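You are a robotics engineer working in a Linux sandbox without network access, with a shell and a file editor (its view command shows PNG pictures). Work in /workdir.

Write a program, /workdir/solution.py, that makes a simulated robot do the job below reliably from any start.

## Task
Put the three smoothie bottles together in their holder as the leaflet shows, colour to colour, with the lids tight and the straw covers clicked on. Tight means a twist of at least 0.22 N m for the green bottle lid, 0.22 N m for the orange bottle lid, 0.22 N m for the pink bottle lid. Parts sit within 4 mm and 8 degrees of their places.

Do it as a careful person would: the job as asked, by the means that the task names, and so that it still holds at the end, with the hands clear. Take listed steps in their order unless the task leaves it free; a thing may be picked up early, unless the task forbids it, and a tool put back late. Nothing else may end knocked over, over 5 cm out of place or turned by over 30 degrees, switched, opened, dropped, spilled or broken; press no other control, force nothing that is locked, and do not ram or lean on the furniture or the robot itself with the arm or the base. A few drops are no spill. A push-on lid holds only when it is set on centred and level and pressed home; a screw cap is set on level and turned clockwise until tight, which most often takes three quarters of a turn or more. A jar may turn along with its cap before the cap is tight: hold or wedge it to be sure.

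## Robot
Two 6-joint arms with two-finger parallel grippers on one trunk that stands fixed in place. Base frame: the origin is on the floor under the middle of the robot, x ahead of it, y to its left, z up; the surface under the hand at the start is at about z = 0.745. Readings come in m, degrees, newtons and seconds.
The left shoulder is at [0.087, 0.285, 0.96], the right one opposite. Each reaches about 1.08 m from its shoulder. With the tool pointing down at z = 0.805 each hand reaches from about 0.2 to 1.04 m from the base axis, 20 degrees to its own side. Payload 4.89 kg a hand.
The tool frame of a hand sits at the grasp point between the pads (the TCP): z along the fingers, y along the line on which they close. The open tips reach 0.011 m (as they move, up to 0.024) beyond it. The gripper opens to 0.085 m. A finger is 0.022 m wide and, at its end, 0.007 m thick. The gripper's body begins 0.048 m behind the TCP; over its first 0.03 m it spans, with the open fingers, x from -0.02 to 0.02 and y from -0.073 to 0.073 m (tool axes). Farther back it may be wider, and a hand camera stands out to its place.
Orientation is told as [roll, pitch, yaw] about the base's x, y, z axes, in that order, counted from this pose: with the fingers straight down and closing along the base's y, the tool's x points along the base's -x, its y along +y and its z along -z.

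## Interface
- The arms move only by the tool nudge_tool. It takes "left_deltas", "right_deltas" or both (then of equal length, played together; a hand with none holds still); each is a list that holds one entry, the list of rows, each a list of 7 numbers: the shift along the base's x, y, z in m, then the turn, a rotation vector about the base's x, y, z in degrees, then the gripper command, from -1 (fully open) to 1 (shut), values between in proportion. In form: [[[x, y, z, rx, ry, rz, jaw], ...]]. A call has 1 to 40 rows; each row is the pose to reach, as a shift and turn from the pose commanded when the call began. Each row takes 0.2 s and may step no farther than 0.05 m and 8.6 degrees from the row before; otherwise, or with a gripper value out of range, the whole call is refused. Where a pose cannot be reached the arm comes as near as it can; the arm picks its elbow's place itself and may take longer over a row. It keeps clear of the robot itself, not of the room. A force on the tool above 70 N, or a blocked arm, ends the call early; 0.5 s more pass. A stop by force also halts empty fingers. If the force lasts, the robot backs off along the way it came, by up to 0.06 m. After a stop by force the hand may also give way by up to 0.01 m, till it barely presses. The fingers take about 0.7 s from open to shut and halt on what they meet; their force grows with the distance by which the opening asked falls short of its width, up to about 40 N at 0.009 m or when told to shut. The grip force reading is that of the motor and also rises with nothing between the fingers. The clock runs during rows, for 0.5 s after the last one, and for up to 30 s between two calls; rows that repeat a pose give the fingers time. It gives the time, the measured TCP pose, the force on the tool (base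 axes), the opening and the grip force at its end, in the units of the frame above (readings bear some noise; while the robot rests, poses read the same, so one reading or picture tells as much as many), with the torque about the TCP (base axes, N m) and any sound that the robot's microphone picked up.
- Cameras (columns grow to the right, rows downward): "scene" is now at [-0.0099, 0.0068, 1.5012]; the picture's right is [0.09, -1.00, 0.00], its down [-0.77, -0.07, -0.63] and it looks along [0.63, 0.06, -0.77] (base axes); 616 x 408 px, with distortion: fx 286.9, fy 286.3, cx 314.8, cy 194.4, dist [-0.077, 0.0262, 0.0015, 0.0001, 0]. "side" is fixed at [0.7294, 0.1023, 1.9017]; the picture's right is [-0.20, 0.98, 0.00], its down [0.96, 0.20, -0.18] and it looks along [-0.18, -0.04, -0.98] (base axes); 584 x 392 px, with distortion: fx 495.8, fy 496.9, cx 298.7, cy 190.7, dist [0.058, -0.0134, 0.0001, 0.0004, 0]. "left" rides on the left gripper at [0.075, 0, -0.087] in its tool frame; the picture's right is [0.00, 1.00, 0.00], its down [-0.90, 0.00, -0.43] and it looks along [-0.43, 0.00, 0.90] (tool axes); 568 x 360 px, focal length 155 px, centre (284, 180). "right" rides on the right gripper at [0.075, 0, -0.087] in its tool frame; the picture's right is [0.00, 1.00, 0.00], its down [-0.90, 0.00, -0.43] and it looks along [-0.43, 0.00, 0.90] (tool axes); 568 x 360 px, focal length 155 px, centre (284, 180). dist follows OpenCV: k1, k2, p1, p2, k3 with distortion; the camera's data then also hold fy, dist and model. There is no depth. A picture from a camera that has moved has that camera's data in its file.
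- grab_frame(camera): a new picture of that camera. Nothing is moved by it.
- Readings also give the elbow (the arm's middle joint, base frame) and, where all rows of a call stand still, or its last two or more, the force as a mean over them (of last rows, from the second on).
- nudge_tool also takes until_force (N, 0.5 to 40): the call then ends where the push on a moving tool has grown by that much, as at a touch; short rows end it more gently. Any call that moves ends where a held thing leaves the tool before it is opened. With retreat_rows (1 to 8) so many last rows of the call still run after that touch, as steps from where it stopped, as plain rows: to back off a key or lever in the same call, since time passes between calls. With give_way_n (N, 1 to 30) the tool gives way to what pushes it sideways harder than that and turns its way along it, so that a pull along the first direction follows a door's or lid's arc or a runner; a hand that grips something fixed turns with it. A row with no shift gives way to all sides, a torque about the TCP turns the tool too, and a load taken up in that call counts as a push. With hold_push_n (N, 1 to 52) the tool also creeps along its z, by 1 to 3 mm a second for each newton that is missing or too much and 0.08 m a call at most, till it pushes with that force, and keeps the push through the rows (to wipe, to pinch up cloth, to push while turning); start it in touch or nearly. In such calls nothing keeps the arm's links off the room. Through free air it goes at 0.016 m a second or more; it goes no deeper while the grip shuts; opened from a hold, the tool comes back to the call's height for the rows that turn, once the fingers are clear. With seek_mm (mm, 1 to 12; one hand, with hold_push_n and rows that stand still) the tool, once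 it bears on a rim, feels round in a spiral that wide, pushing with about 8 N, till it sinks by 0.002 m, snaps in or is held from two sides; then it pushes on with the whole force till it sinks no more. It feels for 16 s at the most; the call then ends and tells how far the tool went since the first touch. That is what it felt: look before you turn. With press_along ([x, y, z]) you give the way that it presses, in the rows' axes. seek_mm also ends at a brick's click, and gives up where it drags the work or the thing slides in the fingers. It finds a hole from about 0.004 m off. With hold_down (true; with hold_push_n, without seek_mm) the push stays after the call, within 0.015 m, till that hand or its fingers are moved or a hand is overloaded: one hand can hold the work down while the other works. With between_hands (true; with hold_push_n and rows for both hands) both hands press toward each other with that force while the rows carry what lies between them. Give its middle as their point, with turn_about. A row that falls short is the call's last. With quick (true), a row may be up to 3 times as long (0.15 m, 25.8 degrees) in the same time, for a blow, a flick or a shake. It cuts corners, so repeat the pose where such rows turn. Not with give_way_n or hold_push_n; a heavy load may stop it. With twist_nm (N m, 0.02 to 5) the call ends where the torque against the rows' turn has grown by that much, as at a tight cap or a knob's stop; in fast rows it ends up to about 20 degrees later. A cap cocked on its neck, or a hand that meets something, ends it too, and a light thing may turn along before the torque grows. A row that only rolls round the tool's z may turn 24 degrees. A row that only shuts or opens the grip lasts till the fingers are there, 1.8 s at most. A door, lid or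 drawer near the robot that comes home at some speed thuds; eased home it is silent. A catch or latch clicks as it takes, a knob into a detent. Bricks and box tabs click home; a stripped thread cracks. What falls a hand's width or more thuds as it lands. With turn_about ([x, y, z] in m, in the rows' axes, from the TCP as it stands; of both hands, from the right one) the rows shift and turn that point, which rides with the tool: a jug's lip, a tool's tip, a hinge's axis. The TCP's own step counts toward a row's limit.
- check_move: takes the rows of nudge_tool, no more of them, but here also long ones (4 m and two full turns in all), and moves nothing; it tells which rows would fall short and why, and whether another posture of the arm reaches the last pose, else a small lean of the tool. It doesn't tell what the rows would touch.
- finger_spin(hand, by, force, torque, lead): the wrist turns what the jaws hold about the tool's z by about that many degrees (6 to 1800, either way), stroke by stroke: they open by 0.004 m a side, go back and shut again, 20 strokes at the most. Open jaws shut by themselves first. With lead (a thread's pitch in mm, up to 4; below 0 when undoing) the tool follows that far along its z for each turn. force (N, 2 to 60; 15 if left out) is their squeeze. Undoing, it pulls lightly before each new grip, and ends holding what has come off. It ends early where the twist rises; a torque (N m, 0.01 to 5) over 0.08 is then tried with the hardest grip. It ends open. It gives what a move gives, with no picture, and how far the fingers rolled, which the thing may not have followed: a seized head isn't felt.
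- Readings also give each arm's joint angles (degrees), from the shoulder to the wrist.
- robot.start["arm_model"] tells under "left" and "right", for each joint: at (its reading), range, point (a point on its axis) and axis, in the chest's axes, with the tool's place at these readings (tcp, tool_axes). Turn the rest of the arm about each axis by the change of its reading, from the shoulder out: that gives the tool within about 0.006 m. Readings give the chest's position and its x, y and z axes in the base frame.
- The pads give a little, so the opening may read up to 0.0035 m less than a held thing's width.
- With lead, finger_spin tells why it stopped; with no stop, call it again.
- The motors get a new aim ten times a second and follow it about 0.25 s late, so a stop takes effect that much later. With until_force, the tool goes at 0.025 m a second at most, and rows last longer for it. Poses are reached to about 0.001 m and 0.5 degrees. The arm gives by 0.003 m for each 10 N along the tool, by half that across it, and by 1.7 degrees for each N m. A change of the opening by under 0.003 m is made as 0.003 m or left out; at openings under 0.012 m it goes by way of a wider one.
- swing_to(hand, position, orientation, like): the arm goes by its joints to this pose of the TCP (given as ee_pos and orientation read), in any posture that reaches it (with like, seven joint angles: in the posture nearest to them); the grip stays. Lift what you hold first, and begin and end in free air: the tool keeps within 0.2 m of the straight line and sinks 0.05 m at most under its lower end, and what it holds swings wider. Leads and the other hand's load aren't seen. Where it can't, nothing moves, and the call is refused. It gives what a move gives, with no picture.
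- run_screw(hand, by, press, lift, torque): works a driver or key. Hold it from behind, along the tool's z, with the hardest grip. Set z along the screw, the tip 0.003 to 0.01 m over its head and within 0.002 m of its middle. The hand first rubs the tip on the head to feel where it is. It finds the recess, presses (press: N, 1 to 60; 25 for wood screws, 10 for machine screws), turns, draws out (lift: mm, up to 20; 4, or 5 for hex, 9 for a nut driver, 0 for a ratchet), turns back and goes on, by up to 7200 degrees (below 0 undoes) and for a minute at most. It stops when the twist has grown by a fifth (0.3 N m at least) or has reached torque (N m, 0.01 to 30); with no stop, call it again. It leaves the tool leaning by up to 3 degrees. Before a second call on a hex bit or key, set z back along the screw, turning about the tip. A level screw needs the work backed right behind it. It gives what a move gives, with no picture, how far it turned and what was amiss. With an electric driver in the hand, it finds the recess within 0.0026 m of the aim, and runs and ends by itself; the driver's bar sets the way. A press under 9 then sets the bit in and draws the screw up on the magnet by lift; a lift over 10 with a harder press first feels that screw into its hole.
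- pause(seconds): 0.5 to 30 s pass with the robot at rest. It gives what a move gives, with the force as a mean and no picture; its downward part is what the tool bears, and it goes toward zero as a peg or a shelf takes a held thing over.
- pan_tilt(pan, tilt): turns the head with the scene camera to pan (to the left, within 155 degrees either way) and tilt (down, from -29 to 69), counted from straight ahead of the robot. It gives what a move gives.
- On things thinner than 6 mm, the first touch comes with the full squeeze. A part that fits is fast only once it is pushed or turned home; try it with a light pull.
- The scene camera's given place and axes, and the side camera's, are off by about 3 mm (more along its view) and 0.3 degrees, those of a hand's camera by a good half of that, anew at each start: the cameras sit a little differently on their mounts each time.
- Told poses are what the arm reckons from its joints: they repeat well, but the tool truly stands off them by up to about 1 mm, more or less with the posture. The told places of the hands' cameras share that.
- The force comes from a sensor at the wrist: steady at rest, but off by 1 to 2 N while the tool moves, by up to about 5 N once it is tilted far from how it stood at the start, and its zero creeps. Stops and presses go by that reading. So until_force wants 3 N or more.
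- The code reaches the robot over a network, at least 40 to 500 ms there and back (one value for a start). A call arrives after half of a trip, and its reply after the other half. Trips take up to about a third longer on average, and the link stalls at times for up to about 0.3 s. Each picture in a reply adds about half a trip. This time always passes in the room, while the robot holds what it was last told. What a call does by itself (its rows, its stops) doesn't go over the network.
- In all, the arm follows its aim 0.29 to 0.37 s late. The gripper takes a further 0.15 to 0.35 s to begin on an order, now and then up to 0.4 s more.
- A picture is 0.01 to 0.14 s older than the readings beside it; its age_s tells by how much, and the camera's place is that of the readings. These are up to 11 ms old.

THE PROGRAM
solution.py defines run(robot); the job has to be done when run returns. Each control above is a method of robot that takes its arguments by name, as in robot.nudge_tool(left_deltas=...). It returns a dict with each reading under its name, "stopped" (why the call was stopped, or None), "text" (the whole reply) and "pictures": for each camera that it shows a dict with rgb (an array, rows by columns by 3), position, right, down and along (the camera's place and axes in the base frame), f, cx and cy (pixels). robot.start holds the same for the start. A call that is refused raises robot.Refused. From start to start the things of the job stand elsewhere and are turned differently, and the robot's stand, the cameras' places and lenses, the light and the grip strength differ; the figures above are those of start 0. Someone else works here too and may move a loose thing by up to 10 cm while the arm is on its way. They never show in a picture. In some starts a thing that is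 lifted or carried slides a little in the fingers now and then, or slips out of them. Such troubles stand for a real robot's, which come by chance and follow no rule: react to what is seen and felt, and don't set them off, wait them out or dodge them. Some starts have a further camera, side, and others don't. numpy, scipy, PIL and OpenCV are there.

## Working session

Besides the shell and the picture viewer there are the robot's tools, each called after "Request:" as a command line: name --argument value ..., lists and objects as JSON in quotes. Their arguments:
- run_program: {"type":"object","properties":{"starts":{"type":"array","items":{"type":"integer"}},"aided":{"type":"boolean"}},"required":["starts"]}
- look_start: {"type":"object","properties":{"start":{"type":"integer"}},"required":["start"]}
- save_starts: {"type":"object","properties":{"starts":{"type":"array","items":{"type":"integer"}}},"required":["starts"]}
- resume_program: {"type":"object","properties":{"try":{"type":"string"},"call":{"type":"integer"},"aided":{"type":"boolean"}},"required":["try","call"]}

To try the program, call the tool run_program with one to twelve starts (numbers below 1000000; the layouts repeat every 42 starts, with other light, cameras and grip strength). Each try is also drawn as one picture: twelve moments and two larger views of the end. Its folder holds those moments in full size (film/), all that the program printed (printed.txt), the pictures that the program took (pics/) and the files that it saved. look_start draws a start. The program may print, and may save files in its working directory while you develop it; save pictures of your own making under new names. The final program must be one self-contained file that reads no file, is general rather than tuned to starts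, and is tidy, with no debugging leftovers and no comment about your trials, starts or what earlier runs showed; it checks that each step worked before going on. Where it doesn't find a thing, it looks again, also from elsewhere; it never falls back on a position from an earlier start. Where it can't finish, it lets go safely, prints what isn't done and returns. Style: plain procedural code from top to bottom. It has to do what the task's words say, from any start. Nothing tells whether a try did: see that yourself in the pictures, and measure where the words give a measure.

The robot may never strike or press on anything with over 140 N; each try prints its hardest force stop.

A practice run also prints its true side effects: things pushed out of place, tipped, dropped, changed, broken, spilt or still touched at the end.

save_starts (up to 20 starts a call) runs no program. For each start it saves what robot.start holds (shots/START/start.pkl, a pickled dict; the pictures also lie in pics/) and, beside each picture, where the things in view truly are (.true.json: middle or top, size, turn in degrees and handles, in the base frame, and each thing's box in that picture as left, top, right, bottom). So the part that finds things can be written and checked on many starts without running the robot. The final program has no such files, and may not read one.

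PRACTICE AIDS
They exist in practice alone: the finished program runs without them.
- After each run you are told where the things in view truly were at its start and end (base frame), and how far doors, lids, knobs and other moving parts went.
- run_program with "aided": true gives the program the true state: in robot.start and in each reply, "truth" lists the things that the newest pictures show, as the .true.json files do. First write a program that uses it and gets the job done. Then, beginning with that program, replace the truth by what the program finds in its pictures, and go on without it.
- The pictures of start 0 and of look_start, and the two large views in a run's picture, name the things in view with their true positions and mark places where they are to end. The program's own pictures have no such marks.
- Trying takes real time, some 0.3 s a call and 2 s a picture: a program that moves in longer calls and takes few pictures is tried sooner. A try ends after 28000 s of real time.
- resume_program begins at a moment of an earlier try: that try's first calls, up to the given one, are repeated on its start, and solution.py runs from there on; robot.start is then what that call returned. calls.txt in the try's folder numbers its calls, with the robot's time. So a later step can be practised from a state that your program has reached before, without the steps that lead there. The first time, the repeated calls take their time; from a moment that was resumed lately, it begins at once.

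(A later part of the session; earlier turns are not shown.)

```bash
cd /workdir; ls; wc -l src/*
```

```text
base0.py
build.py
col.py
ds.py
ed.py
lg.py
mont.py
pics
rect.py
runs
shots
solution.py
src
src_011
src_012
start0
sv.py
t1.py
t10.py
t11.py
t12.py
t13.py
t14.py
t15.py
t16.py
t17.py
t18.py
t19.py
t2.py
t20.py
t21.py
t22.py
t3.py
t4.py
t5.py
t6.py
t6d.py
t7.py
t8.py
t9.py
t_ik.py
tab.py
v
  159 src/a_head.py
  274 src/b_arm.py
  290 src/c_sight.py
  244 src/d_look.py
   70 src/dev_collect.py
   31 src/dev_log.py
   21 src/dev_straws.py
  640 src/e_work.py
 1729 total
```

```bash
cd /workdir; tail -60 runs/015_start11/log.txt | cut -c1-250
```

```text
 357  636.5   text ['left hand out of reach, approached as far as the arm can: row 1 (row 1: the arm would meet the other arm; short by 0.04 m and 2.0 degrees)']
 357  637.5 SETBACK advance lid pink the left arm fell short of a pose | None
 357  637.5 > advance lid orange
 358  637.5   text ['left hand out of reach, approached as far as the arm can: row 1 (row 1: the arm would meet the other arm; short by 0.04 m and 2.0 degrees)']
 358  638.5 SETBACK advance lid orange the left arm fell short of a pose | None
 358  638.5 > advance lid orange
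 359  638.5   text ['left hand out of reach, approached as far as the arm can: row 1 (row 1: the arm would meet the other arm; short by 0.04 m and 2.0 degrees)']
 359  639.5 SETBACK advance lid orange the left arm fell short of a pose | None
 359  639.5 > advance lid orange
 360  639.5   text ['left hand out of reach, approached as far as the arm can: row 1 (row 1: the arm would meet the other arm; short by 0.04 m and 2.0 degrees)']
 360  640.4 SETBACK advance lid orange the left arm fell short of a pose | None
 360  640.4 > advance lid pink
 361  640.4   text ['left hand out of reach, approached as far as the arm can: row 1 (row 1: the arm would meet the other arm; short by 0.04 m and 2.0 degrees)']
 361  641.4 SETBACK advance lid pink the left arm fell short of a pose | None
 361  641.4 > advance lid pink
 362  641.4   text ['left hand out of reach, approached as far as the arm can: row 1 (row 1: the arm would meet the other arm; short by 0.04 m and 2.0 degrees)']
 362  642.4 SETBACK advance lid pink the left arm fell short of a pose | None
 362  642.4 > advance lid pink
 363  642.4   text ['left hand out of reach, approached as far as the arm can: row 1 (row 1: the arm would meet the other arm; short by 0.04 m and 2.0 degrees)']
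 363  643.4 SETBACK advance lid pink the left arm fell short of a pose | None
 363  643.4 > advance lid orange
 364  643.4   text ['left hand out of reach, approached as far as the arm can: row 1 (row 1: the arm would meet the other arm; short by 0.04 m and 2.0 degrees)']
 364  644.4 SETBACK advance lid orange the left arm fell short of a pose | None
 364  644.4 > advance lid pink
 365  644.4   text ['left hand out of reach, approached as far as the arm can: row 1 (row 1: the arm would meet the other arm; short by 0.04 m and 2.0 degrees)']
 365  645.4 SETBACK advance lid pink the left arm fell short of a pose | None
 365  645.4 > advance straw green
 366  645.4   text ['left hand out of reach, approached as far as the arm can: row 1 (row 1: the arm would meet the other arm; short by 0.025 m and 0.0 degrees)']
 366  646.5 SETBACK advance straw green the left arm fell short of a pose | None
 366  646.5 > advance straw green
 367  646.5   text ['left hand out of reach, approached as far as the arm can: row 1 (row 1: the arm would meet the other arm; short by 0.025 m and 0.0 degrees)']
 367  647.5 SETBACK advance straw green the left arm fell short of a pose | None
 367  647.5 > advance straw green
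 368  647.5   text ['left hand out of reach, approached as far as the arm can: row 1 (row 1: the arm would meet the other arm; short by 0.025 m and 0.0 degrees)']
 368  648.5 SETBACK advance straw green the left arm fell short of a pose | None
 368  648.5 > advance straw green
 369  648.5   text ['left hand out of reach, approached as far as the arm can: row 1 (row 1: the arm would meet the other arm; short by 0.025 m and 0.0 degrees)']
 369  649.7 SETBACK advance straw green the left arm fell short of a pose | None
 369  649.7 > advance straw green
 370  649.7   text ['left hand out of reach, approached as far as the arm can: row 1 (row 1: the arm would meet the other arm; short by 0.025 m and 0.0 degrees)']
 370  650.9 SETBACK advance straw green the left arm fell short of a pose | None
 370  650.9 > advance straw green
 371  650.9   text ['left hand out of reach, approached as far as the arm can: row 1 (row 1: the arm would meet the other arm; short by 0.025 m and 0.0 degrees)']
 371  651.9 SETBACK advance straw green the left arm fell short of a pose | None
 371  651.9 > advance straw green
 372  651.9   text ['left hand out of reach, approached as far as the arm can: row 1 (row 1: the arm would meet the other arm; short by 0.025 m and 0.0 degrees)']
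 372  652.9 SETBACK advance straw green the left arm fell short of a pose | None
 372  652.9 > advance straw green
 373  652.9   text ['left hand out of reach, approached as far as the arm can: row 1 (row 1: the arm would meet the other arm; short by 0.025 m and 0.0 degrees)']
 373  653.9 SETBACK advance straw green the left arm fell short of a pose | None
 373  653.9 > advance straw green
 374  653.9   text ['left hand out of reach, approached as far as the arm can: row 1 (row 1: the arm would meet the other arm; short by 0.025 m and 0.0 degrees)']
 374  654.9 SETBACK advance straw green the left arm fell short of a pose | None
 374  654.9 > advance straw green
 375  654.9   text ['left hand out of reach, approached as far as the arm can: row 1 (row 1: the arm would meet the other arm; short by 0.025 m and 0.0 degrees)']
 375  655.9 SETBACK advance straw green the left arm fell short of a pose | None
 375  655.9 > park left
 376  655.9   text ['left hand out of reach, approached as far as the arm can: row 1 (row 1: the arm would meet the other arm; short by 0.04 m and 2.0 degrees)']
 376  656.9 SETBACK park left the left arm fell short of a pose | None
 376  656.9 > park right
```

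```bash
cd /workdir; tail -50 runs/015_start17/log.txt | cut -c1-250; echo ------; cat runs/015_start21/log.txt | cut -c1-250
```

```text
 202  470.8 SETBACK advance strainer orange the right arm fell short of a pose | None
 202  470.8 > advance strainer pink
 203  470.8   text ['right hand out of reach, approached as far as the arm can: row 1 (row 1: the arm would meet the other arm; short by 0.038 m and 2.0 degrees)']
 203  472.2 SETBACK advance strainer pink the right arm fell short of a pose | None
 203  472.2 > advance strainer pink
 204  472.2   text ['right hand out of reach, approached as far as the arm can: row 1 (row 1: the arm would meet the other arm; short by 0.038 m and 2.0 degrees)']
 204  473.5 SETBACK advance strainer pink the right arm fell short of a pose | None
 204  473.5 > advance strainer pink
 205  473.5   text ['right hand out of reach, approached as far as the arm can: row 1 (row 1: the arm would meet the other arm; short by 0.038 m and 2.0 degrees)']
 205  474.9 SETBACK advance strainer pink the right arm fell short of a pose | None
 205  474.9 > advance strainer orange
 206  474.9   text ['right hand out of reach, approached as far as the arm can: row 1 (row 1: the arm would meet the other arm; short by 0.038 m and 2.0 degrees)']
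 206  476.4 SETBACK advance strainer orange the right arm fell short of a pose | None
 206  476.4 > advance strainer pink
 207  476.4   text ['right hand out of reach, approached as far as the arm can: row 1 (row 1: the arm would meet the other arm; short by 0.038 m and 2.0 degrees)']
 207  477.7 SETBACK advance strainer pink the right arm fell short of a pose | None
 207  477.7 > advance lid green
 208  477.7   text ['right hand out of reach, approached as far as the arm can: row 1 (row 1: the arm would meet the other arm; short by 0.033 m and 0.0 degrees)']
 208  484.4 SETBACK advance lid green the right arm fell short of a pose | None
 208  484.4 > advance lid green
 209  484.4   text ['right hand out of reach, approached as far as the arm can: row 1 (row 1: the arm would meet the other arm; short by 0.033 m and 0.0 degrees)']
 209  485.8 SETBACK advance lid green the right arm fell short of a pose | None
 209  485.8 > advance lid green
 210  485.8   text ['right hand out of reach, approached as far as the arm can: row 1 (row 1: the arm would meet the other arm; short by 0.033 m and 0.0 degrees)']
 210  487.2 SETBACK advance lid green the right arm fell short of a pose | None
 210  487.2 > advance lid green
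 211  487.2   text ['right hand out of reach, approached as far as the arm can: row 1 (row 1: the arm would meet the other arm; short by 0.033 m and 0.0 degrees)']
 211  488.6 SETBACK advance lid green the right arm fell short of a pose | None
 211  488.6 > advance lid green
 212  488.6   text ['right hand out of reach, approached as far as the arm can: row 1 (row 1: the arm would meet the other arm; short by 0.033 m and 0.0 degrees)']
 212  489.9 SETBACK advance lid green the right arm fell short of a pose | None
 212  489.9 > advance lid green
 213  489.9   text ['right hand out of reach, approached as far as the arm can: row 1 (row 1: the arm would meet the other arm; short by 0.033 m and 0.0 degrees)']
 213  491.4 SETBACK advance lid green the right arm fell short of a pose | None
 213  491.4 > advance lid green
 214  491.4   text ['right hand out of reach, approached as far as the arm can: row 1 (row 1: the arm would meet the other arm; short by 0.033 m and 0.0 degrees)']
 214  492.7 SETBACK advance lid green the right arm fell short of a pose | None
 214  492.7 > advance lid green
 215  492.7   text ['right hand out of reach, approached as far as the arm can: row 1 (row 1: the arm would meet the other arm; short by 0.033 m and 0.0 degrees)']
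 215  494.2 SETBACK advance lid green the right arm fell short of a pose | None
 215  494.2 > advance lid green
 216  494.2   text ['right hand out of reach, approached as far as the arm can: row 1 (row 1: the arm would meet the other arm; short by 0.033 m and 0.0 degrees)']
 216  495.6 SETBACK advance lid green the right arm fell short of a pose | None
 216  495.6 > advance lid green
 217  495.6   text ['right hand out of reach, approached as far as the arm can: row 1 (row 1: the arm would meet the other arm; short by 0.033 m and 0.0 degrees)']
 217  497.0 SETBACK advance lid green the right arm fell short of a pose | None
 217  497.0 > park left
 217  497.0 > park right
 218  497.0   text ['right hand out of reach, approached as far as the arm can: row 1 (row 1: the arm would meet the other arm; short by 0.038 m and 2.0 degrees)']
 218  503.6 SETBACK park right the right arm fell short of a pose | None
------
   0    0.0 > survey
   9   15.9 SETBACK survey the holder is not to be seen | None
   9   15.9 > survey
  17   30.3 SETBACK survey the holder is not to be seen | None
```

```bash
cd /workdir; cat src/a_head.py src/b_arm.py
```

```text
"""Put three smoothie bottles together in their holder, in the leaflet's order.

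Bottles, strainers, lids, straws, covers. Each part is found with the hand cameras
by fitting its shape to several pictures, is stood up first if it lies, and is then
taken from above and fitted. Every step is checked by touch and by sight.
Lengths are in metres and angles in degrees, unless a comment says otherwise.
"""
from functools import lru_cache
from itertools import product
from types import SimpleNamespace as Record

import cv2
import numpy as np
from scipy import ndimage
from scipy.spatial.transform import Rotation

HANDS = ("left", "right")
COLOURS = ("green", "orange", "pink")
KINDS = ("bottle", "strainer", "lid", "straw", "cover")
PAINTED = ("bottle", "lid", "cover")
UP = np.array([0.0, 0.0, 1.0])
TOOL_DOWN = np.diag([-1.0, 1.0, -1.0])
FULL_OPEN = 0.085
TABLE_Z = 0.745

# Each kind of thing as rounded boxes about its middle, in mm:
# middle x, y, z, half size x, y, z, and the radius of the upright edges.
SOLIDS = {
    "bottle": [(0, 0, -12, 27, 27, 50, 8), (0, 0, 50, 22, 22, 12, 22)],
    "strainer": [(0, 0, -4, 17, 17, 11, 17), (0, 0, 11, 21, 21, 4, 21)],
    "lid": [(0, 0, -5.75, 26, 26, 12.25, 26), (0, 0, 12, 9, 9, 6, 9)],
    "straw": [(0, 0, 0, 4, 4, 84, 4)],
    "cover": [(0, 0, 0, 13.5, 13.5, 22, 13.5)],
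    "holder": [(0, 0, 0, 39, 124, 25, 0), (0, 0, 20, 31, 160, 8, 15)],
    "stand": [(0, 0, 0, 21, 83, 22.5, 0)],
    "board": [(0, 0, 0, 160, 380, 6, 0)],
    "leaflet": [(0, 0, z, 96 * (0.59 - z / 265), 210, 22, 0) for z in range(-110, 111, 44)],
    "wall": [(0, 0, 0, 1500, 50, 1500, 0)],
    "mount": [(0, 0, 0, 150, 560, 30, 0)],
}
HEIGHT = {"bottle": 0.124, "strainer": 0.030, "lid": 0.036, "straw": 0.168, "cover": 0.044}
WIDTH = {"bottle": 0.054, "strainer": 0.042, "lid": 0.052, "straw": 0.008, "cover": 0.027}
POCKETS = dict(zip(COLOURS, np.array([(0, 0.085, 0), (0, 0, 0), (0, -0.085, 0)])))
# How high over the table the middle of each part is when it is home, and the faces that it is aimed at.
SEAT = {"bottle": 0.079, "strainer": 0.134, "lid": 0.1475, "straw": 0.105, "cover": 0.176,
        "holder": 0.037, "pocket": 0.062, "neck": 0.141, "flange": 0.149, "straw end": 0.177}
STRAW_PLACES = np.array([(0, y, 0.0615) for y in (0.055, 0, -0.055)])
CAMERA = np.array([0.075, 0.0, -0.087])

# The arms: first pivot, link lengths and the wrist's offset from the arm's plane.
PIVOT = {"left": np.array([0.06, 0.42, 0.96]), "right": np.array([0.06, -0.42, 0.96])}
SIDE = {"left": 1, "right": -1}
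UPPER_ARM, FOREARM, WRIST_OFFSET, WRIST_LINK, TOOL_LENGTH = 0.425, 0.392, 0.134, 0.100, 0.242

state = Record()


class Setback(Exception):
    """A step did not work out."""


# ---------------------------------------------------------------- geometry

def unit(v):
    return v / np.maximum(np.linalg.norm(v, axis=-1, keepdims=True), 1e-12)


def turn(axis, angle):
    return Rotation.from_rotvec(np.asarray(axis, float) * angle, degrees=True).as_matrix()


def turn_vector(R):
    return Rotation.from_matrix(R).as_rotvec(degrees=True)


def angle_between(a, b):
    return float(np.degrees(np.arctan2(np.linalg.norm(np.cross(a, b)), a @ b)))


def level(angle):
    """The level direction with this heading."""
    return np.array([np.cos(np.radians(angle)), np.sin(np.radians(angle)), 0.0])


def heading(v):
    return float(np.degrees(np.arctan2(v[1], v[0])))


def frame(z, y):
    """Axes with the given z and with y as near as can be to the given one."""
    z = unit(z)
    x = unit(np.cross(y, z))
    return np.column_stack([x, np.cross(z, x), z])


def tool_down(yaw):
    return turn(UP, yaw) @ TOOL_DOWN


def at_height(p, z):
    return np.array([p[0], p[1], z])


def thing(kind, p, R=np.eye(3), colour=None):
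    """A thing at a pose. A part that has been fitted gets the colour of its pocket as its home."""
    boxes = np.array(SOLIDS.get(kind, ())) / 1000
    return Record(kind=kind, colour=colour, p=np.array(p, float), R=R, boxes=boxes, home=None)


def moved(t, p, R):
    return Record(**{**vars(t), "p": p, "R": R})


def tilt(t):
    return angle_between(t.R[:, 2], UP)


def distance_to(t, points):
    """Signed distance of points from the surface of a thing."""
    local = (points - t.p) @ t.R
    nearest = np.inf
    for box in t.boxes:
        q = np.abs(local - box[:3]) - box[3:6]
        x, y, z = q[..., 0] + box[6], q[..., 1] + box[6], q[..., 2]
        r = np.hypot(np.maximum(x, 0), np.maximum(y, 0)) + np.minimum(np.maximum(x, y), 0) - box[6]
        d = np.hypot(np.maximum(r, 0), np.maximum(z, 0)) + np.minimum(np.maximum(r, z), 0)
        nearest = np.minimum(nearest, d)
    return nearest


def surface_points(t):
    """Points on the upright faces of a part, in its own axes."""
    points = []
    for box in t.boxes:
        ring = cross_section(box[3], box[6], 16)
        for z in np.linspace(-box[5], box[5], int(box[5] / 0.006) + 2):
            points.append(np.column_stack([ring, np.full(len(ring), z)]) + box[:3])
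    return np.concatenate(points)


def cross_section(half, corner, count):
    """Points round a square with rounded corners, which is a circle if corner equals half."""
    a = np.arange(count) * 2 * np.pi / count
    ray = np.column_stack([np.cos(a), np.sin(a)])
    big, small = np.abs(ray).max(1), np.abs(ray).min(1)
    flat = half - corner
    along = flat * (big + small)
    on_corner = along + np.sqrt(np.maximum(along ** 2 - 2 * flat ** 2 + corner ** 2, 0))
    return ray * np.where(half * small / big <= flat, half / big, on_corner)[:, None]


def lowest_z(t):
    return float((surface_points(t) @ t.R[2]).min() + t.p[2])


def highest_z(t):
    return float((surface_points(t) @ t.R[2]).max() + t.p[2])


# ---------------------------------------------------------------- the arms and the room round them

def tip_reach(opening):
    """How far the finger tips stand beyond the TCP."""
    return np.sqrt(0.057 ** 2 - (opening / 2 - 0.004) ** 2) - 0.033


def block(xs, ys, zs, radius):
    return np.array([(x, y, z, radius) for x in xs for y in ys for z in zs])


def chain(a, b, count, radius):
    """Spheres from a to b; both may hold many points."""
    s = np.linspace(0, 1, count)[:, None]
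    middles = np.asarray(a)[..., None, :] * (1 - s) + np.asarray(b)[..., None, :] * s
    return np.concatenate([middles, np.full(middles.shape[:-1] + (1,), radius)], -1)


def hand_spheres(opening):
    """The gripper with its camera as spheres (x, y, z, radius) in the tool frame."""
    h, tip = opening / 2, tip_reach(opening)
    finger = [block((-0.011, 0, 0.011), (h, h + 0.007), (tip, tip - 0.007), 0),
              block((-0.011, 0, 0.011), (h, h + 0.012), tip - np.array([0.015, 0.025, 0.036]), 0)]
    for x in (-0.006, 0.006):
        finger.append(chain((x, h + 0.018, tip - 0.050), (x, 0.056, tip - 0.100), 5, 0.013))
        finger.append(chain((x, h + 0.011, tip - 0.050), (x, 0.020, -0.085), 4, 0.011))
    finger = np.concatenate(finger)
    return np.concatenate([
        finger, finger * (1, -1, 1, 1),
        block((-0.010, 0.010), (-0.014, 0, 0.014), (-0.059,), 0.011),
        chain((0, 0, -0.105), (0, 0, -0.205), 6, 0.040),
        block((0.055, 0.070, 0.084), (-0.012, 0.012), (-0.087, -0.108), 0.015),
        block((-0.043,), (-0.012, 0.012), (-0.085, -0.100, -0.116), 0.015)])


def wrist_axes(hand, p, z):
    """The wrist's middle, the arm's forward and sideways directions, and the wrist link's."""
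    wrist = p - TOOL_LENGTH * z
    d = wrist - PIVOT[hand]
    span = np.maximum(np.hypot(d[..., 0], d[..., 1]), WRIST_OFFSET)
    a = np.arctan2(d[..., 1], d[..., 0]) + SIDE[hand] * np.arcsin(WRIST_OFFSET / span)
    ahead = np.stack([np.cos(a), np.sin(a), 0 * a], -1)
    across = np.cross(UP, ahead)
    return wrist, ahead, across, unit(np.cross(z, across))


def wrist_roll(hand, p, R):
    """The last joint's angle, counted clockwise as seen from behind the tool."""
    link = wrist_axes(hand, p, R[..., 2])[3]
    return np.degrees(np.arctan2((link * R[..., 1]).sum(-1), -(link * R[..., 0]).sum(-1)))


def rolled_frame(hand, p, z, roll):
    """The tool's axes for a given direction of the fingers and angle of the last joint."""
    link = wrist_axes(hand, p, z)[3]
    a = np.radians(roll)[..., None]
    x = -(link * np.cos(a) + np.cross(z, link) * np.sin(a))
    return np.stack([x, np.cross(z, x), z], -1)


def arm_spheres(hand, p, R):
    """The arm's links as spheres for each tool pose, and whether the arm reaches it easily."""
    wrist, ahead, across, link = wrist_axes(hand, p, R[..., 2])
    knuckle = wrist - WRIST_LINK * link
    d = knuckle - PIVOT[hand]
    out, rise = (d * ahead).sum(-1), d[..., 2]
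    cosine = (out ** 2 + rise ** 2 - UPPER_ARM ** 2 - FOREARM ** 2) / (2 * UPPER_ARM * FOREARM)
    bend = np.arccos(np.clip(cosine, -1, 1))
    lean = np.arctan2(out, rise) - np.arctan2(FOREARM * np.sin(bend), UPPER_ARM + FOREARM * np.cos(bend))
    elbow = PIVOT[hand] + UPPER_ARM * (np.sin(lean)[..., None] * ahead + np.cos(lean)[..., None] * UP)
    forearm_end = knuckle + SIDE[hand] * 0.127 * across
    flex = np.degrees(lean + bend + np.arctan2(link[..., 2], (link * ahead).sum(-1)))
    easy = ((bend > np.radians(20)) & (bend < np.radians(152)) & (flex > -20) & (flex < 250)
            & (out > 0.08) & (np.abs((R[..., 2] * across).sum(-1)) < 0.9)
            & (np.abs(wrist_roll(hand, p, R)) < 171))
    spheres = np.concatenate([
        chain(wrist, wrist - 0.02 * R[..., 2], 2, 0.055),
        chain(wrist, knuckle - 0.02 * link, 4, 0.055),
        chain(knuckle, forearm_end + SIDE[hand] * 0.02 * across, 4, 0.055),
        chain(forearm_end, elbow, 7, 0.058)], -2)
    return spheres, easy


def clearance(hand, path, opening, load=None, skip=()):
    """The least gap between the room and the arm with its load, along a path of tool poses."""
    p, R = path
    links, easy = arm_spheres(hand, p, R)
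    if not easy.all():
        return -1.0
    own = hand_spheres(opening)
    if load is not None:
        points = surface_points(load) @ load.R.T + load.p
        own = np.concatenate([own, np.column_stack([points, np.zeros(len(points))])])
    middles = np.concatenate([(own[:, :3] @ R.swapaxes(1, 2) + p[:, None]).reshape(-1, 3),
                              links[..., :3].reshape(-1, 3)])
    radii = np.concatenate([np.tile(own[:, 3], len(p)), links[..., 3].ravel()])
    gap = min(0.05, (middles[:, 2] - radii).min() - TABLE_Z)
    for t in state.things:
        if gap < -0.002:
            return gap
        if any(t is other for other in skip):
            continue
        extent = np.abs(t.R) @ (np.abs(t.boxes[:, :3]) + t.boxes[:, 3:6]).max(0) + gap
        near = middles[:, 2] - radii < t.p[2] + extent[2]
        for axis in (0, 1):
            near &= np.abs(middles[:, axis] - t.p[axis]) - radii < extent[axis]
        if near.any():
            gap = min(gap, (distance_to(t, middles[near]) - radii[near]).min())
    other = other_hand(hand)
    q, Q = state.aim[other]
    idle = np.concatenate([arm_spheres(other, q, Q)[0], chain(q, q - 0.2 * Q[:, 2], 4, 0.1)])
    big = radii > 0.012
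    between = np.linalg.norm(middles[big, None] - idle[:, :3], axis=-1) - radii[big, None] - idle[:, 3]
    return min(gap, between.min() - 0.02)


def single(p, R):
    return p[None], R[None]


def stretch(hand, start, end, step=0.04):
    """Tool poses along a straight line, in steps that one row may take; the start is left out."""
    (p0, R0), (p1, R1) = start, end
    roll0, roll1 = wrist_roll(hand, p0, R0), wrist_roll(hand, p1, R1)
    count = max(1, int(np.ceil(np.linalg.norm(p1 - p0) / step)))
    while True:
        s = np.linspace(0, 1, count + 1)[:, None]
        p = p0 + s * (p1 - p0)
        R = rolled_frame(hand, p, unit(R0[:, 2] + s * (R1[:, 2] - R0[:, 2])), roll0 + s[:, 0] * (roll1 - roll0))
        widest = np.linalg.norm(turn_vector(R[1:] @ R[:-1].swapaxes(1, 2)), axis=1).max()
        if widest <= 8.0 or count > 200:
            return p[1:], R[1:]
        count = max(count + 1, int(count * widest / 8.0))


def through(hand, poses, step=0.04):
    """The path through several poses, dwelling on each so that no corner is cut."""
    ps, Rs = [], []
    for start, end in zip(poses, poses[1:]):
        if np.linalg.norm(end[0] - start[0]) > 1e-6 or not np.allclose(end[1], start[1]):
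            p, R = stretch(hand, start, end, step)
            ps += [p, p[-1:]]
            Rs += [R, R[-1:]]
    return (np.concatenate(ps), np.concatenate(Rs)) if ps else single(*poses[-1])


def route(hand, start, end, opening, load=None, skip=()):
    """Poses that lead from start to end clear of everything: straight, or else up and over."""
    ends = [clearance(hand, single(*pose), opening, load, skip) for pose in (start, end)]
    if ends[1] < 0:
        return None

    def clear(a, b, wanted):
        return clearance(hand, stretch(hand, a, b, 0.015), opening, load, skip) >= wanted

    wanted = 0.018 if load is None else 0.028
    if np.linalg.norm(end[0] - start[0]) < 0.25 and clear(start, end, 0.018):
        return [start, end]
    middle = np.array([0.45, (start[0][1] + end[0][1]) / 2, 0])
    for detour in (False, True):
        for z in np.arange(min(start[0][2], end[0][2]), 1.19, 0.025):
            above = [(at_height(p, max(p[2], z)), R) for p, R in (start, end)]
            if detour:
                roll = (wrist_roll(hand, *start) + wrist_roll(hand, *end)) / 2
                above.insert(1, (at_height(middle, z), rolled_frame(hand, middle, -UP, roll)))
            if (all(clear(a, b, wanted) for a, b in zip(above, above[1:]))
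                    and (ends[0] < 0 or clear(start, above[0], min(ends[0], 0.006) - 0.003))
                    and clear(above[-1], end, min(ends[1], 0.006) - 0.003)):
                return [start, *above, end]
    return None


# ---------------------------------------------------------------- moving

def other_hand(hand):
    return HANDS[1 - HANDS.index(hand)]


def reading(hand, name):
    return state.reply[f"{hand}_{name}"]


def tool_pose(hand):
    R = Rotation.from_euler("xyz", reading(hand, "orientation"), degrees=True).as_matrix()
    return np.array(reading(hand, "ee_pos")), R @ TOOL_DOWN


def send(hand, rows, **options):
    """One call of nudge_tool; rows hold the shift and the turn. Tells whether it was stopped."""
    jaw = float(np.clip(1 - 2 * state.jaw[hand] / FULL_OPEN, -1, 1))
    rows = [[*map(float, row), jaw] for row in rows]
    try:
        state.reply = state.robot.nudge_tool(**{f"{hand}_deltas": [rows]}, **options)
    except state.robot.Refused as refusal:
        raise Setback(f"a move was refused: {refusal}")
    state.clicked |= any(line.startswith("heard") and ("snap" in line or "click" in line)
                         for line in state.reply["text"].splitlines())
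    return bool(state.reply["stopped"])


def follow(hand, path, **options):
    """Run along a path of tool poses. Tells whether the arm was stopped on the way."""
    p, R = path
    while len(p):
        p0, R0 = state.aim[hand]
        turns = turn_vector(R @ R0.T)
        steps = np.linalg.norm(np.diff(turns, axis=0), axis=1)
        count = min(40, 1 + int(np.argmax(np.append(steps > 8.5, True))))
        stopped = send(hand, np.column_stack([p - p0, turns])[:count], **options)
        q, Q = tool_pose(hand)
        miss, twist = q - p[count - 1], turn_vector(Q @ R[count - 1].T)
        if stopped or "hold_push_n" in options:
            state.aim[hand] = q, Q
            return stopped
        if np.linalg.norm(miss) > 0.004 or np.linalg.norm(twist) > 3:
            state.aim[hand] = q, Q
            raise Setback(f"the {hand} arm fell short of a pose")
        state.aim[hand] = p[count - 1] + 0.3 * miss, turn(twist, 0.3) @ R[count - 1]
        p, R = p[count:], R[count:]
    return False


def go_straight(hand, p, R=None, step=0.04, **options):
    end = p, state.aim[hand][1] if R is None else R
    return follow(hand, through(hand, [state.aim[hand], end], step), **options)


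def way_to(hand, p, R):
    load = state.load[hand]
    return route(hand, state.aim[hand], (p, R), load.width if load else state.jaw[hand], load)


def travel(hand, p, R):
    """Go to a pose through free air, with whatever the hand holds."""
    poses = way_to(hand, p, R)
    if poses is None:
        raise Setback(f"the {hand} arm has no free way")
    if follow(hand, through(hand, poses)):
        state.lost = True
        raise Setback(f"the {hand} arm was stopped on its way")


def rise(hand, height):
    """Go straight up. This also takes out any strain that a touch has left in the arm."""
    steps = np.linspace(0, height, int(height / 0.04) + 2)[1:]
    stopped = send(hand, [(0, 0, z, 0, 0, 0) for z in (*steps, height)])
    state.aim[hand] = tool_pose(hand)
    if stopped:
        raise Setback(f"the {hand} hand was stopped while it rose")


def set_jaws(hand, opening):
    state.jaw[hand] = opening
    send(hand, [np.zeros(6)])


def park(hand):
    """Take an arm out of the other's way."""
    spot = np.array([0.42, SIDE[hand] * 0.52, 1.10])
    if np.linalg.norm(state.aim[hand][0] - spot) > 0.02:
        roll = np.clip(wrist_roll(hand, *state.aim[hand]), -90, 90)
        travel(hand, spot, rolled_frame(hand, spot, -UP, roll))


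def wake(robot):
    state.robot, state.reply = robot, robot.start
    state.aim = {hand: tool_pose(hand) for hand in HANDS}
    state.jaw = {hand: FULL_OPEN for hand in HANDS}
    state.load = {hand: None for hand in HANDS}
    state.camera_shift = {hand: np.zeros(3) for hand in HANDS}
    state.table = (0.4, -0.6), (0.9, 0.6)
    state.wood = {hand: np.array([0.35, 0.45]) for hand in HANDS}
    state.things, state.doubted, state.searches, state.strictness = [], [], 0, 1.0
    state.lost = state.clicked = False
```

```bash
cd /workdir; cat src/c_sight.py
```

```text
# ---------------------------------------------------------------- seeing

SHADES = ("green", "orange", "pink", "pale", "blue", "dark", "light")
STANCES = {"bottle": (0, 90), "strainer": (0, 79, 180), "lid": (0, 90, 145), "cover": (0, 90, 180)}
MARK = {"bottle": 0.011, "strainer": 0.004, "lid": -0.005, "straw": 0.0, "cover": 0.0}  # middle of the coloured part
COMPASS = np.array([level(a)[:2] for a in np.arange(16) * 22.5 + 5], np.float32)


def ring(half, z, corner=None, x=0, y=0):
    points = cross_section(half, half if corner is None else corner, 20) + (x, y)
    return np.column_stack([points, np.full(20, z)])


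def corners(xs, ys, zs):
    return np.array([(x, y, z) for x in xs for y in ys for z in zs], float)


def outlines_of(kind, colour):
    """What a thing looks like: convex shapes (mm), each with its shade, weight and the way it faces.

    For the holder, colour tells instead which face shows at each of its pockets.
    """
    flat = np.zeros(3)
    if kind == "bottle":
        band = corners((26.5,), (-25, 25), (-6, 28))
        return [*[(band @ turn(UP, a).T, colour, 1, level(a)) for a in (0, 90, 180, 270)],
                (np.vstack([ring(27, -61, 8), ring(27, 32, 8)]), "pale", 0.7, flat),
                (np.vstack([ring(22, 44), ring(21, 62)]), "pale", 0.7, flat),
                (ring(18, 62), "dark", 0.7, UP)]
    if kind == "strainer":
        flange, basket = np.vstack([ring(21.2, 7), ring(21.2, 15)]), np.vstack([ring(17, -15), ring(17, 7)])
        return [(flange, "pale", 0.7, flat), (flange, "light", 0.5, flat), (basket, "pale", 0.5, flat),
                (basket, "light", 0.3, flat), (ring(14.2, 15), "dark", 1.5, UP), (ring(5.3, -15), "dark", 1.5, -UP)]
    if kind == "lid":
        return [(np.vstack([ring(26, -18), ring(26, 6.5)]), colour, 1, flat),
                (np.vstack([ring(9, 6.5), ring(9, 18)]), colour, 0.3, flat),
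                (ring(5.5, 18), "dark", 2, UP), (ring(22, -18), "dark", 0.5, -UP)]
    if kind == "cover":
        return [(np.vstack([ring(13.5, -22), ring(13.2, 18)]), colour, 1, flat),
                (ring(12, -22), "dark", 1, -UP)]
    if kind == "straw":
        return [(np.vstack([ring(4, -84), ring(4, 84)]), "dark", 1, flat), (ring(3.5, 84), "dark", 3, UP)]
    if kind == "stand":
        return [(points + 1000 * place, *rest) for place in STRAW_PLACES for points, *rest in outlines_of("straw", None)]
    if kind == "straw end":
        return [(np.vstack([ring(4, -10), ring(4, 12)]), "dark", 1, flat)]
    if kind == "neck":
        return [(ring(22.4, 0), "light", 1, UP), (ring(17.7, 0), "dark", 1, UP)]
    if kind == "flange":
        return [(ring(21.4, 0), "light", 1, UP), (ring(14.2, 0), "dark", 1, UP)]
    if kind == "pocket":
        return [(corners((-28.3, 28.3), (-28.3, 28.3), (0,)), "dark", 0.6, UP)]
    if kind == "holder":
        shapes = [(corners((-38.5, 38.5), (-124, 124), (-25, 25)), "blue", 0.3, flat)]
        for (name, place), face in zip(POCKETS.items(), colour):
            shapes.append((corners((-38, -29.5), (-24.5, 24.5), (25,)) + 1000 * place, name, 1, UP))
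            middle = 1000 * at_height(place, SEAT[face] - SEAT["holder"])
            shapes += [(points + middle, *rest) for points, *rest in outlines_of(face, name)]
        return shapes
    return [(np.vstack([corners((-96,), (-210, 210), (-132,)), corners((0,), (-210, 210), (132,))]), "pale", 1, flat)]


@lru_cache(maxsize=None)
def looks(kind, colour):
    """The outlines of a thing as arrays."""
    points, shades, weights, facings = zip(*outlines_of(kind, colour))
    return Record(points=np.array([np.resize(p, (40, 3)) / 1000 for p in points], np.float32),
                  layers=np.array([SHADES.index(shade) for shade in shades]),
                  weights=np.array(weights), facings=np.array(facings))


def project(view, points):
    local = (points - view.p) @ view.R
    return view.centre + view.f * local[..., :2] / np.maximum(local[..., 2:], 0.01)


def sample(view, layer, pixels):
    """The shades at these pixels; not a number where nothing can be seen."""
    rows, columns = view.size
    x = np.clip(pixels[..., 0], 0, columns - 1).astype(np.float32)
    y = (np.clip(pixels[..., 1], 0, rows - 1) + layer * rows).astype(np.float32)
    flat = x.shape[0], -1
    return cv2.remap(view.shades, x.reshape(flat), y.reshape(flat), cv2.INTER_LINEAR).reshape(x.shape)


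def covered(view, shapes):
    """The pixels that convex shapes cover, each given by its corners."""
    mask = np.zeros(view.size, np.uint8)
    for shape in shapes:
        points = chain(shape[:, None], shape[None], 9, 0)[..., :3].reshape(-1, 3)
        points = points[(points - view.p) @ view.R[:, 2] > 0.01]
        if len(points):
            cv2.fillConvexPoly(mask, cv2.convexHull(np.round(project(view, points)).astype(np.int32)), 1)
    return mask > 0


def finger_mask(view, opening):
    """Where the gripper hides the room."""
    h, tip = opening / 2, tip_reach(opening)
    pad = corners((-0.012, 0.012), (h - 0.001, h + 0.009), (tip + 0.001, tip - 0.04))
    links = np.vstack([corners((-0.012, 0.016), (h + 0.002, h + 0.022), (tip - 0.042,)),
                       corners((0.018,), (0.008, 0.066), (-0.075, -0.10))])
    palm = corners((-0.004, 0.012), (0, 0.03), (-0.048, -0.10))
    return covered(view, [view.tool[0] + (shape * (1, side, 1)) @ view.tool[1].T
                          for shape in (pad, links, palm) for side in (-1, 1)])


def silhouette(view, t):
    return covered(view, looks(t.kind, t.colour).points @ t.R.T + t.p)


def unhidden(t, views):
    """The views with those things blanked out that stand between the camera and a part."""
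    points = surface_points(t)[::3] @ t.R.T + t.p
    others = [other for other in state.things
              if other is not t and other.kind != "straw" and distance_to(other, t.p) > 0.005]
    for view in views:
        rays = chain(points, view.p, 40, 0)[:, 2:, :3]
        boxes = [corners(*(box[:3] + np.outer((-1, 1), box[3:6])).T) @ other.R.T + other.p
                 for other in others if distance_to(other, rays).min() < -0.002 for box in other.boxes]
        hidden = np.tile(covered(view, boxes), (len(SHADES), 1))
        yield Record(**{**vars(view), "shades": np.where(hidden, np.float32("nan"), view.shades)})


def wood_tint(view, tint, hidden):
    """The tint that bare wood would have at each pixel."""
    rows, columns = np.indices(view.size)
    rays = np.dstack([columns - view.centre[0], rows - view.centre[1], np.full(view.size, view.f)]) @ view.R.T
    spots = view.p[:2] + rays[..., :2] * (view.p[2] - TABLE_Z) / np.maximum(-rays[..., 2:], 1e-3)
    table = ((spots > state.table[0]) & (spots < state.table[1])).all(-1) & ~hidden
    for t in state.things:
        if t.kind == "leaflet":
            table &= ~silhouette(view, t)
    warmth = tint.sum(-1)
    wood = table & (np.abs(tint[..., 0] - tint[..., 1] + 0.07) < 0.25)
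    if wood.sum() > 4000:
        state.wood[view.hand] = np.median(tint[wood & (warmth > np.percentile(warmth[wood], 80) - 0.3)], axis=0)
    usual = state.wood[view.hand]
    wood &= np.abs(warmth - usual.sum()) < 0.3
    sums = cv2.blur(cv2.blur(np.dstack([tint * wood[..., None], wood]).astype(np.float32), (61, 61)), (41, 41))
    return (sums[..., :2] + 0.03 * usual) / (sums[..., 2:] + 0.03)


def make_view(hand, picture, tool, opening):
    """A picture as layers that tell how much each pixel is of each shade, judged against the wood."""
    view = Record(hand=hand, tool=tool, p=picture["position"] + tool[1] @ state.camera_shift[hand],
                  R=np.column_stack([picture["right"], picture["down"], picture["along"]]), f=picture["f"],
                  centre=np.array([picture["cx"], picture["cy"]]) - 0.5, size=picture["rgb"].shape[:2])
    hidden = finger_mask(view, opening)
    hidden[[0, -1]] = hidden[:, [0, -1]] = True
    rgb = cv2.GaussianBlur(picture["rgb"].astype(np.float32), (0, 0), 0.6)
    tint = -np.diff(np.log(rgb + 8), axis=-1)
    u, v = np.moveaxis(tint - wood_tint(view, tint, hidden | (rgb[..., 0] < 60)), -1, 0)
    glare = 0.15 * np.clip((rgb[..., 0] - 200) / 55, 0, 1)
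    plain = np.clip((0.55 - np.abs(u - v)) / 0.25, 0, 1)
    lit = np.clip((rgb.max(-1) - 25) / 30, 0, 1)
    layers = [(v - u - 0.25) / 0.55 * np.clip(-u / 0.25, 0, 1),
              (u + v + glare - 0.13) / 0.3 * np.clip((u + glare + 0.05) / 0.15, 0, 1) * np.clip(v / 0.1 + 1, 0, 1),
              (u - v - 0.2) / 0.45 * np.clip(u / 0.15 + 1, 0, 1),
              (-u - v - 0.07) / 0.35 * plain * lit,
              (-u - v - 0.2) / 0.6 * plain]
    light = np.log(rgb.mean(-1) + 8) / 0.6
    layers = np.array([*np.clip(layers, 0, 1), -light, light], np.float32)
    layers[:, hidden] = np.nan
    view.shades = layers.reshape(-1, view.size[1])
    return view


def match(t, p, R, views, reach):
    """For each of many poses of a thing, how long its outlines show in the views, and how long they are."""
    model = looks(t.kind, t.colour)
    points = (model.points.reshape(-1, 3) @ R.swapaxes(1, 2) + p[:, None]).reshape(len(p), -1, 40, 3)
    facings = model.facings @ R.swapaxes(1, 2)
    along = np.array([1 / 6, 1 / 2, 5 / 6], np.float32)[:, None]
    depth = np.array([0.6, 1.0, 1.4], np.float32)[:, None]
    shown = length = 0
    for view in views:
        pixels = project(view, points).astype(np.float32)
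        hull = np.take_along_axis(pixels, (COMPASS @ pixels.swapaxes(2, 3)).argmax(-1)[..., None], 2)
        sides = np.roll(hull, -1, 2) - hull
        lengths = np.hypot(sides[..., 0], sides[..., 1])
        out = max(1.2, reach * view.f / np.linalg.norm(t.p - view.p)) * sides[..., ::-1] * (1, -1)
        out = (out / (lengths[..., None] + 1e-6))[..., None, :] * depth
        on_edge = hull[..., None, :] + sides[..., None, :] * along
        layers = model.layers[:, None, None]
        step = np.clip(sample(view, layers, on_edge - out) - sample(view, layers, on_edge + out), -1, 1)
        toward = (facings * unit(view.p - points[:, :, :20].mean(2))).sum(-1)
        weights = model.weights * np.where(model.facings.any(1), np.clip(toward / 0.25, 0, 1), 1)
        weights = (weights[..., None] * lengths)[..., None] / 3
        shown = shown + np.nansum(step * weights, axis=(1, 2, 3))
        length = length + (np.isfinite(step) * weights).sum((1, 2, 3))
    return shown, length


def refine(t, views, shift, swing, rounds=12, axes=np.eye(3)):
    """Fit the pose of a thing to the views by a narrowing random search.

    shift and swing give the first spread along and about the three axes.
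    """
    random = np.random.default_rng(0)
    p, R = t.p, t.R
    for scale in np.geomspace(1, 0.0005 / np.max(shift), rounds):
        steps = random.normal(size=(2, 32, 3)) * scale
        steps = np.concatenate([steps, -steps], 1)
        shifts, turns = (steps[0] * shift) @ axes.T, (steps[1] * swing) @ axes.T
        turned = Rotation.from_rotvec(turns, degrees=True).as_matrix() @ R
        shown, length = match(t, p + shifts, turned, views, scale * np.max(shift))
        best = np.argsort(0.15 * length - shown)[:8]
        p, R = p + shifts[best].mean(0), turn(turns[best].mean(0), 1) @ R
    return judged(moved(t, p, R), views)


def judged(t, views):
    """The thing with its merit, for comparing fits to the same views, and the share of it that shows."""
    shown, length = match(t, *single(t.p, t.R), views, 0.002)
    t.merit, t.share = shown[0] - 0.15 * length[0], shown[0] / max(length[0], 30)
    return t


def floor_z(points):
    """The height of the table or the board under these points."""
    on_board = distance_to(state.board, points * (1, 1, 0) + (0, 0, state.board.p[2])) < 0
    return np.where(on_board, TABLE_Z + 0.012, TABLE_Z)


def rested(t):
    """The thing, lowered or raised till it rests on the table or the board."""
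    points = surface_points(t) @ t.R.T + t.p
    return moved(t, t.p + UP * (floor_z(points) - points[:, 2]).max(), t.R)


def find_near(kind, colour, spot, views, spread, guesses=()):
    """The best fit of a part near a spot, in any of the ways that it may stand or lie, or as guessed."""
    random = np.random.default_rng(0)
    fits = [refine(t, views, 0.003, 5, 7) for t in guesses]
    for lean in STANCES[kind]:
        t = thing(kind, spot, turn((0, 1, 0), lean), colour)
        R = Rotation.from_rotvec(np.outer(np.linspace(0, 360, 160), UP), degrees=True).as_matrix() @ t.R
        p = rested(t).p + (random.normal(size=(160, 3)) * spread - R[:, :, 2] * MARK[kind]) * (1, 1, 0)
        shown, length = match(t, p, R, views, 0.008)
        for i in np.argsort(0.15 * length - shown)[:2]:
            fits.append(refine(moved(t, p[i], R[i]), views, (0.006, 0.006, 0.003), (0, 0, 12), 7))
    fits.sort(key=lambda t: -t.merit)
    best = fits[0]
    flipped = moved(best, best.p + 2 * MARK[kind] * best.R[:, 2], best.R * (1, -1, -1))
    return max((refine(t, views, 0.003, 7) for t in (*fits[:3], flipped)), key=lambda t: t.merit)


def find_flat(t, views, spread, swing, reach):
    """The best fit of a large thing that stands level, somewhere round its given pose."""
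    random = np.random.default_rng(0)
    p = t.p + random.uniform(-1, 1, (600, 3)) * spread
    R = Rotation.from_rotvec(np.outer(random.uniform(-swing, swing, 600), UP), degrees=True).as_matrix() @ t.R
    shown, length = match(t, p, R, views, reach)
    fits = [refine(moved(t, p[i], R[i]), views, (0.7 * reach, 0.7 * reach, 0), (0, 0, 4))
            for i in np.argsort(0.15 * length - shown)[:4]]
    return max(fits, key=lambda fit: fit.merit)


def likely_spots(shade, views, z, count):
    """The places at one height where most views agree on a shade."""
    xs, ys = (np.arange(low, high, 0.005) for low, high in zip(*state.table))
    points = np.stack(np.meshgrid(xs, ys, [z], indexing="ij"), -1)[:, :, 0]
    seen = np.array([sample(view, SHADES.index(shade), project(view, points)) for view in views])
    votes = np.nansum(seen, 0) / np.maximum(np.isfinite(seen).sum(0), 1.5)
    votes[distance_to(state.holder, points * (1, 1, 0) + UP * state.holder.p[2]) < 0] = 0
    local = (points - state.leaflet.p) @ state.leaflet.R
    votes[(local[..., 0] > -0.1) & (np.abs(local[..., 1]) < 0.21 + np.maximum(local[..., 0] - 0.05, 0))] = 0
    votes = ndimage.gaussian_filter(votes ** 2, 2.5) - ndimage.gaussian_filter(votes ** 2, 9)
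    peaks = (votes == ndimage.maximum_filter(votes, 9)) & (votes > 0.02)
    return points[peaks][np.argsort(-votes[peaks])[:count]]


def best_views(point, views, count):
    """The nearest views that show a point."""
    showing = [view for view in views if np.isfinite(sample(view, 0, project(view, point[None, None]))).all()]
    return sorted(showing, key=lambda view: np.linalg.norm(view.p - point))[:count]


def candidates(kind, colour, views):
    """Fits of a part wherever the views hint at it, the best first."""
    spots = [*likely_spots(colour or "pale", views, TABLE_Z + 0.022, 4 if colour else 10)]
    if kind == "bottle":
        spots += [*likely_spots(colour, views, TABLE_Z + 0.08, 3)]
    fits = []
    for spot in spots:
        near = [*unhidden(rested(thing(kind, spot)), best_views(spot, views, 5))]
        if len(near) >= 2:
            fits.append(find_near(kind, colour, spot, near, 0.008))
    return sorted(fits, key=lambda t: -t.share)
```

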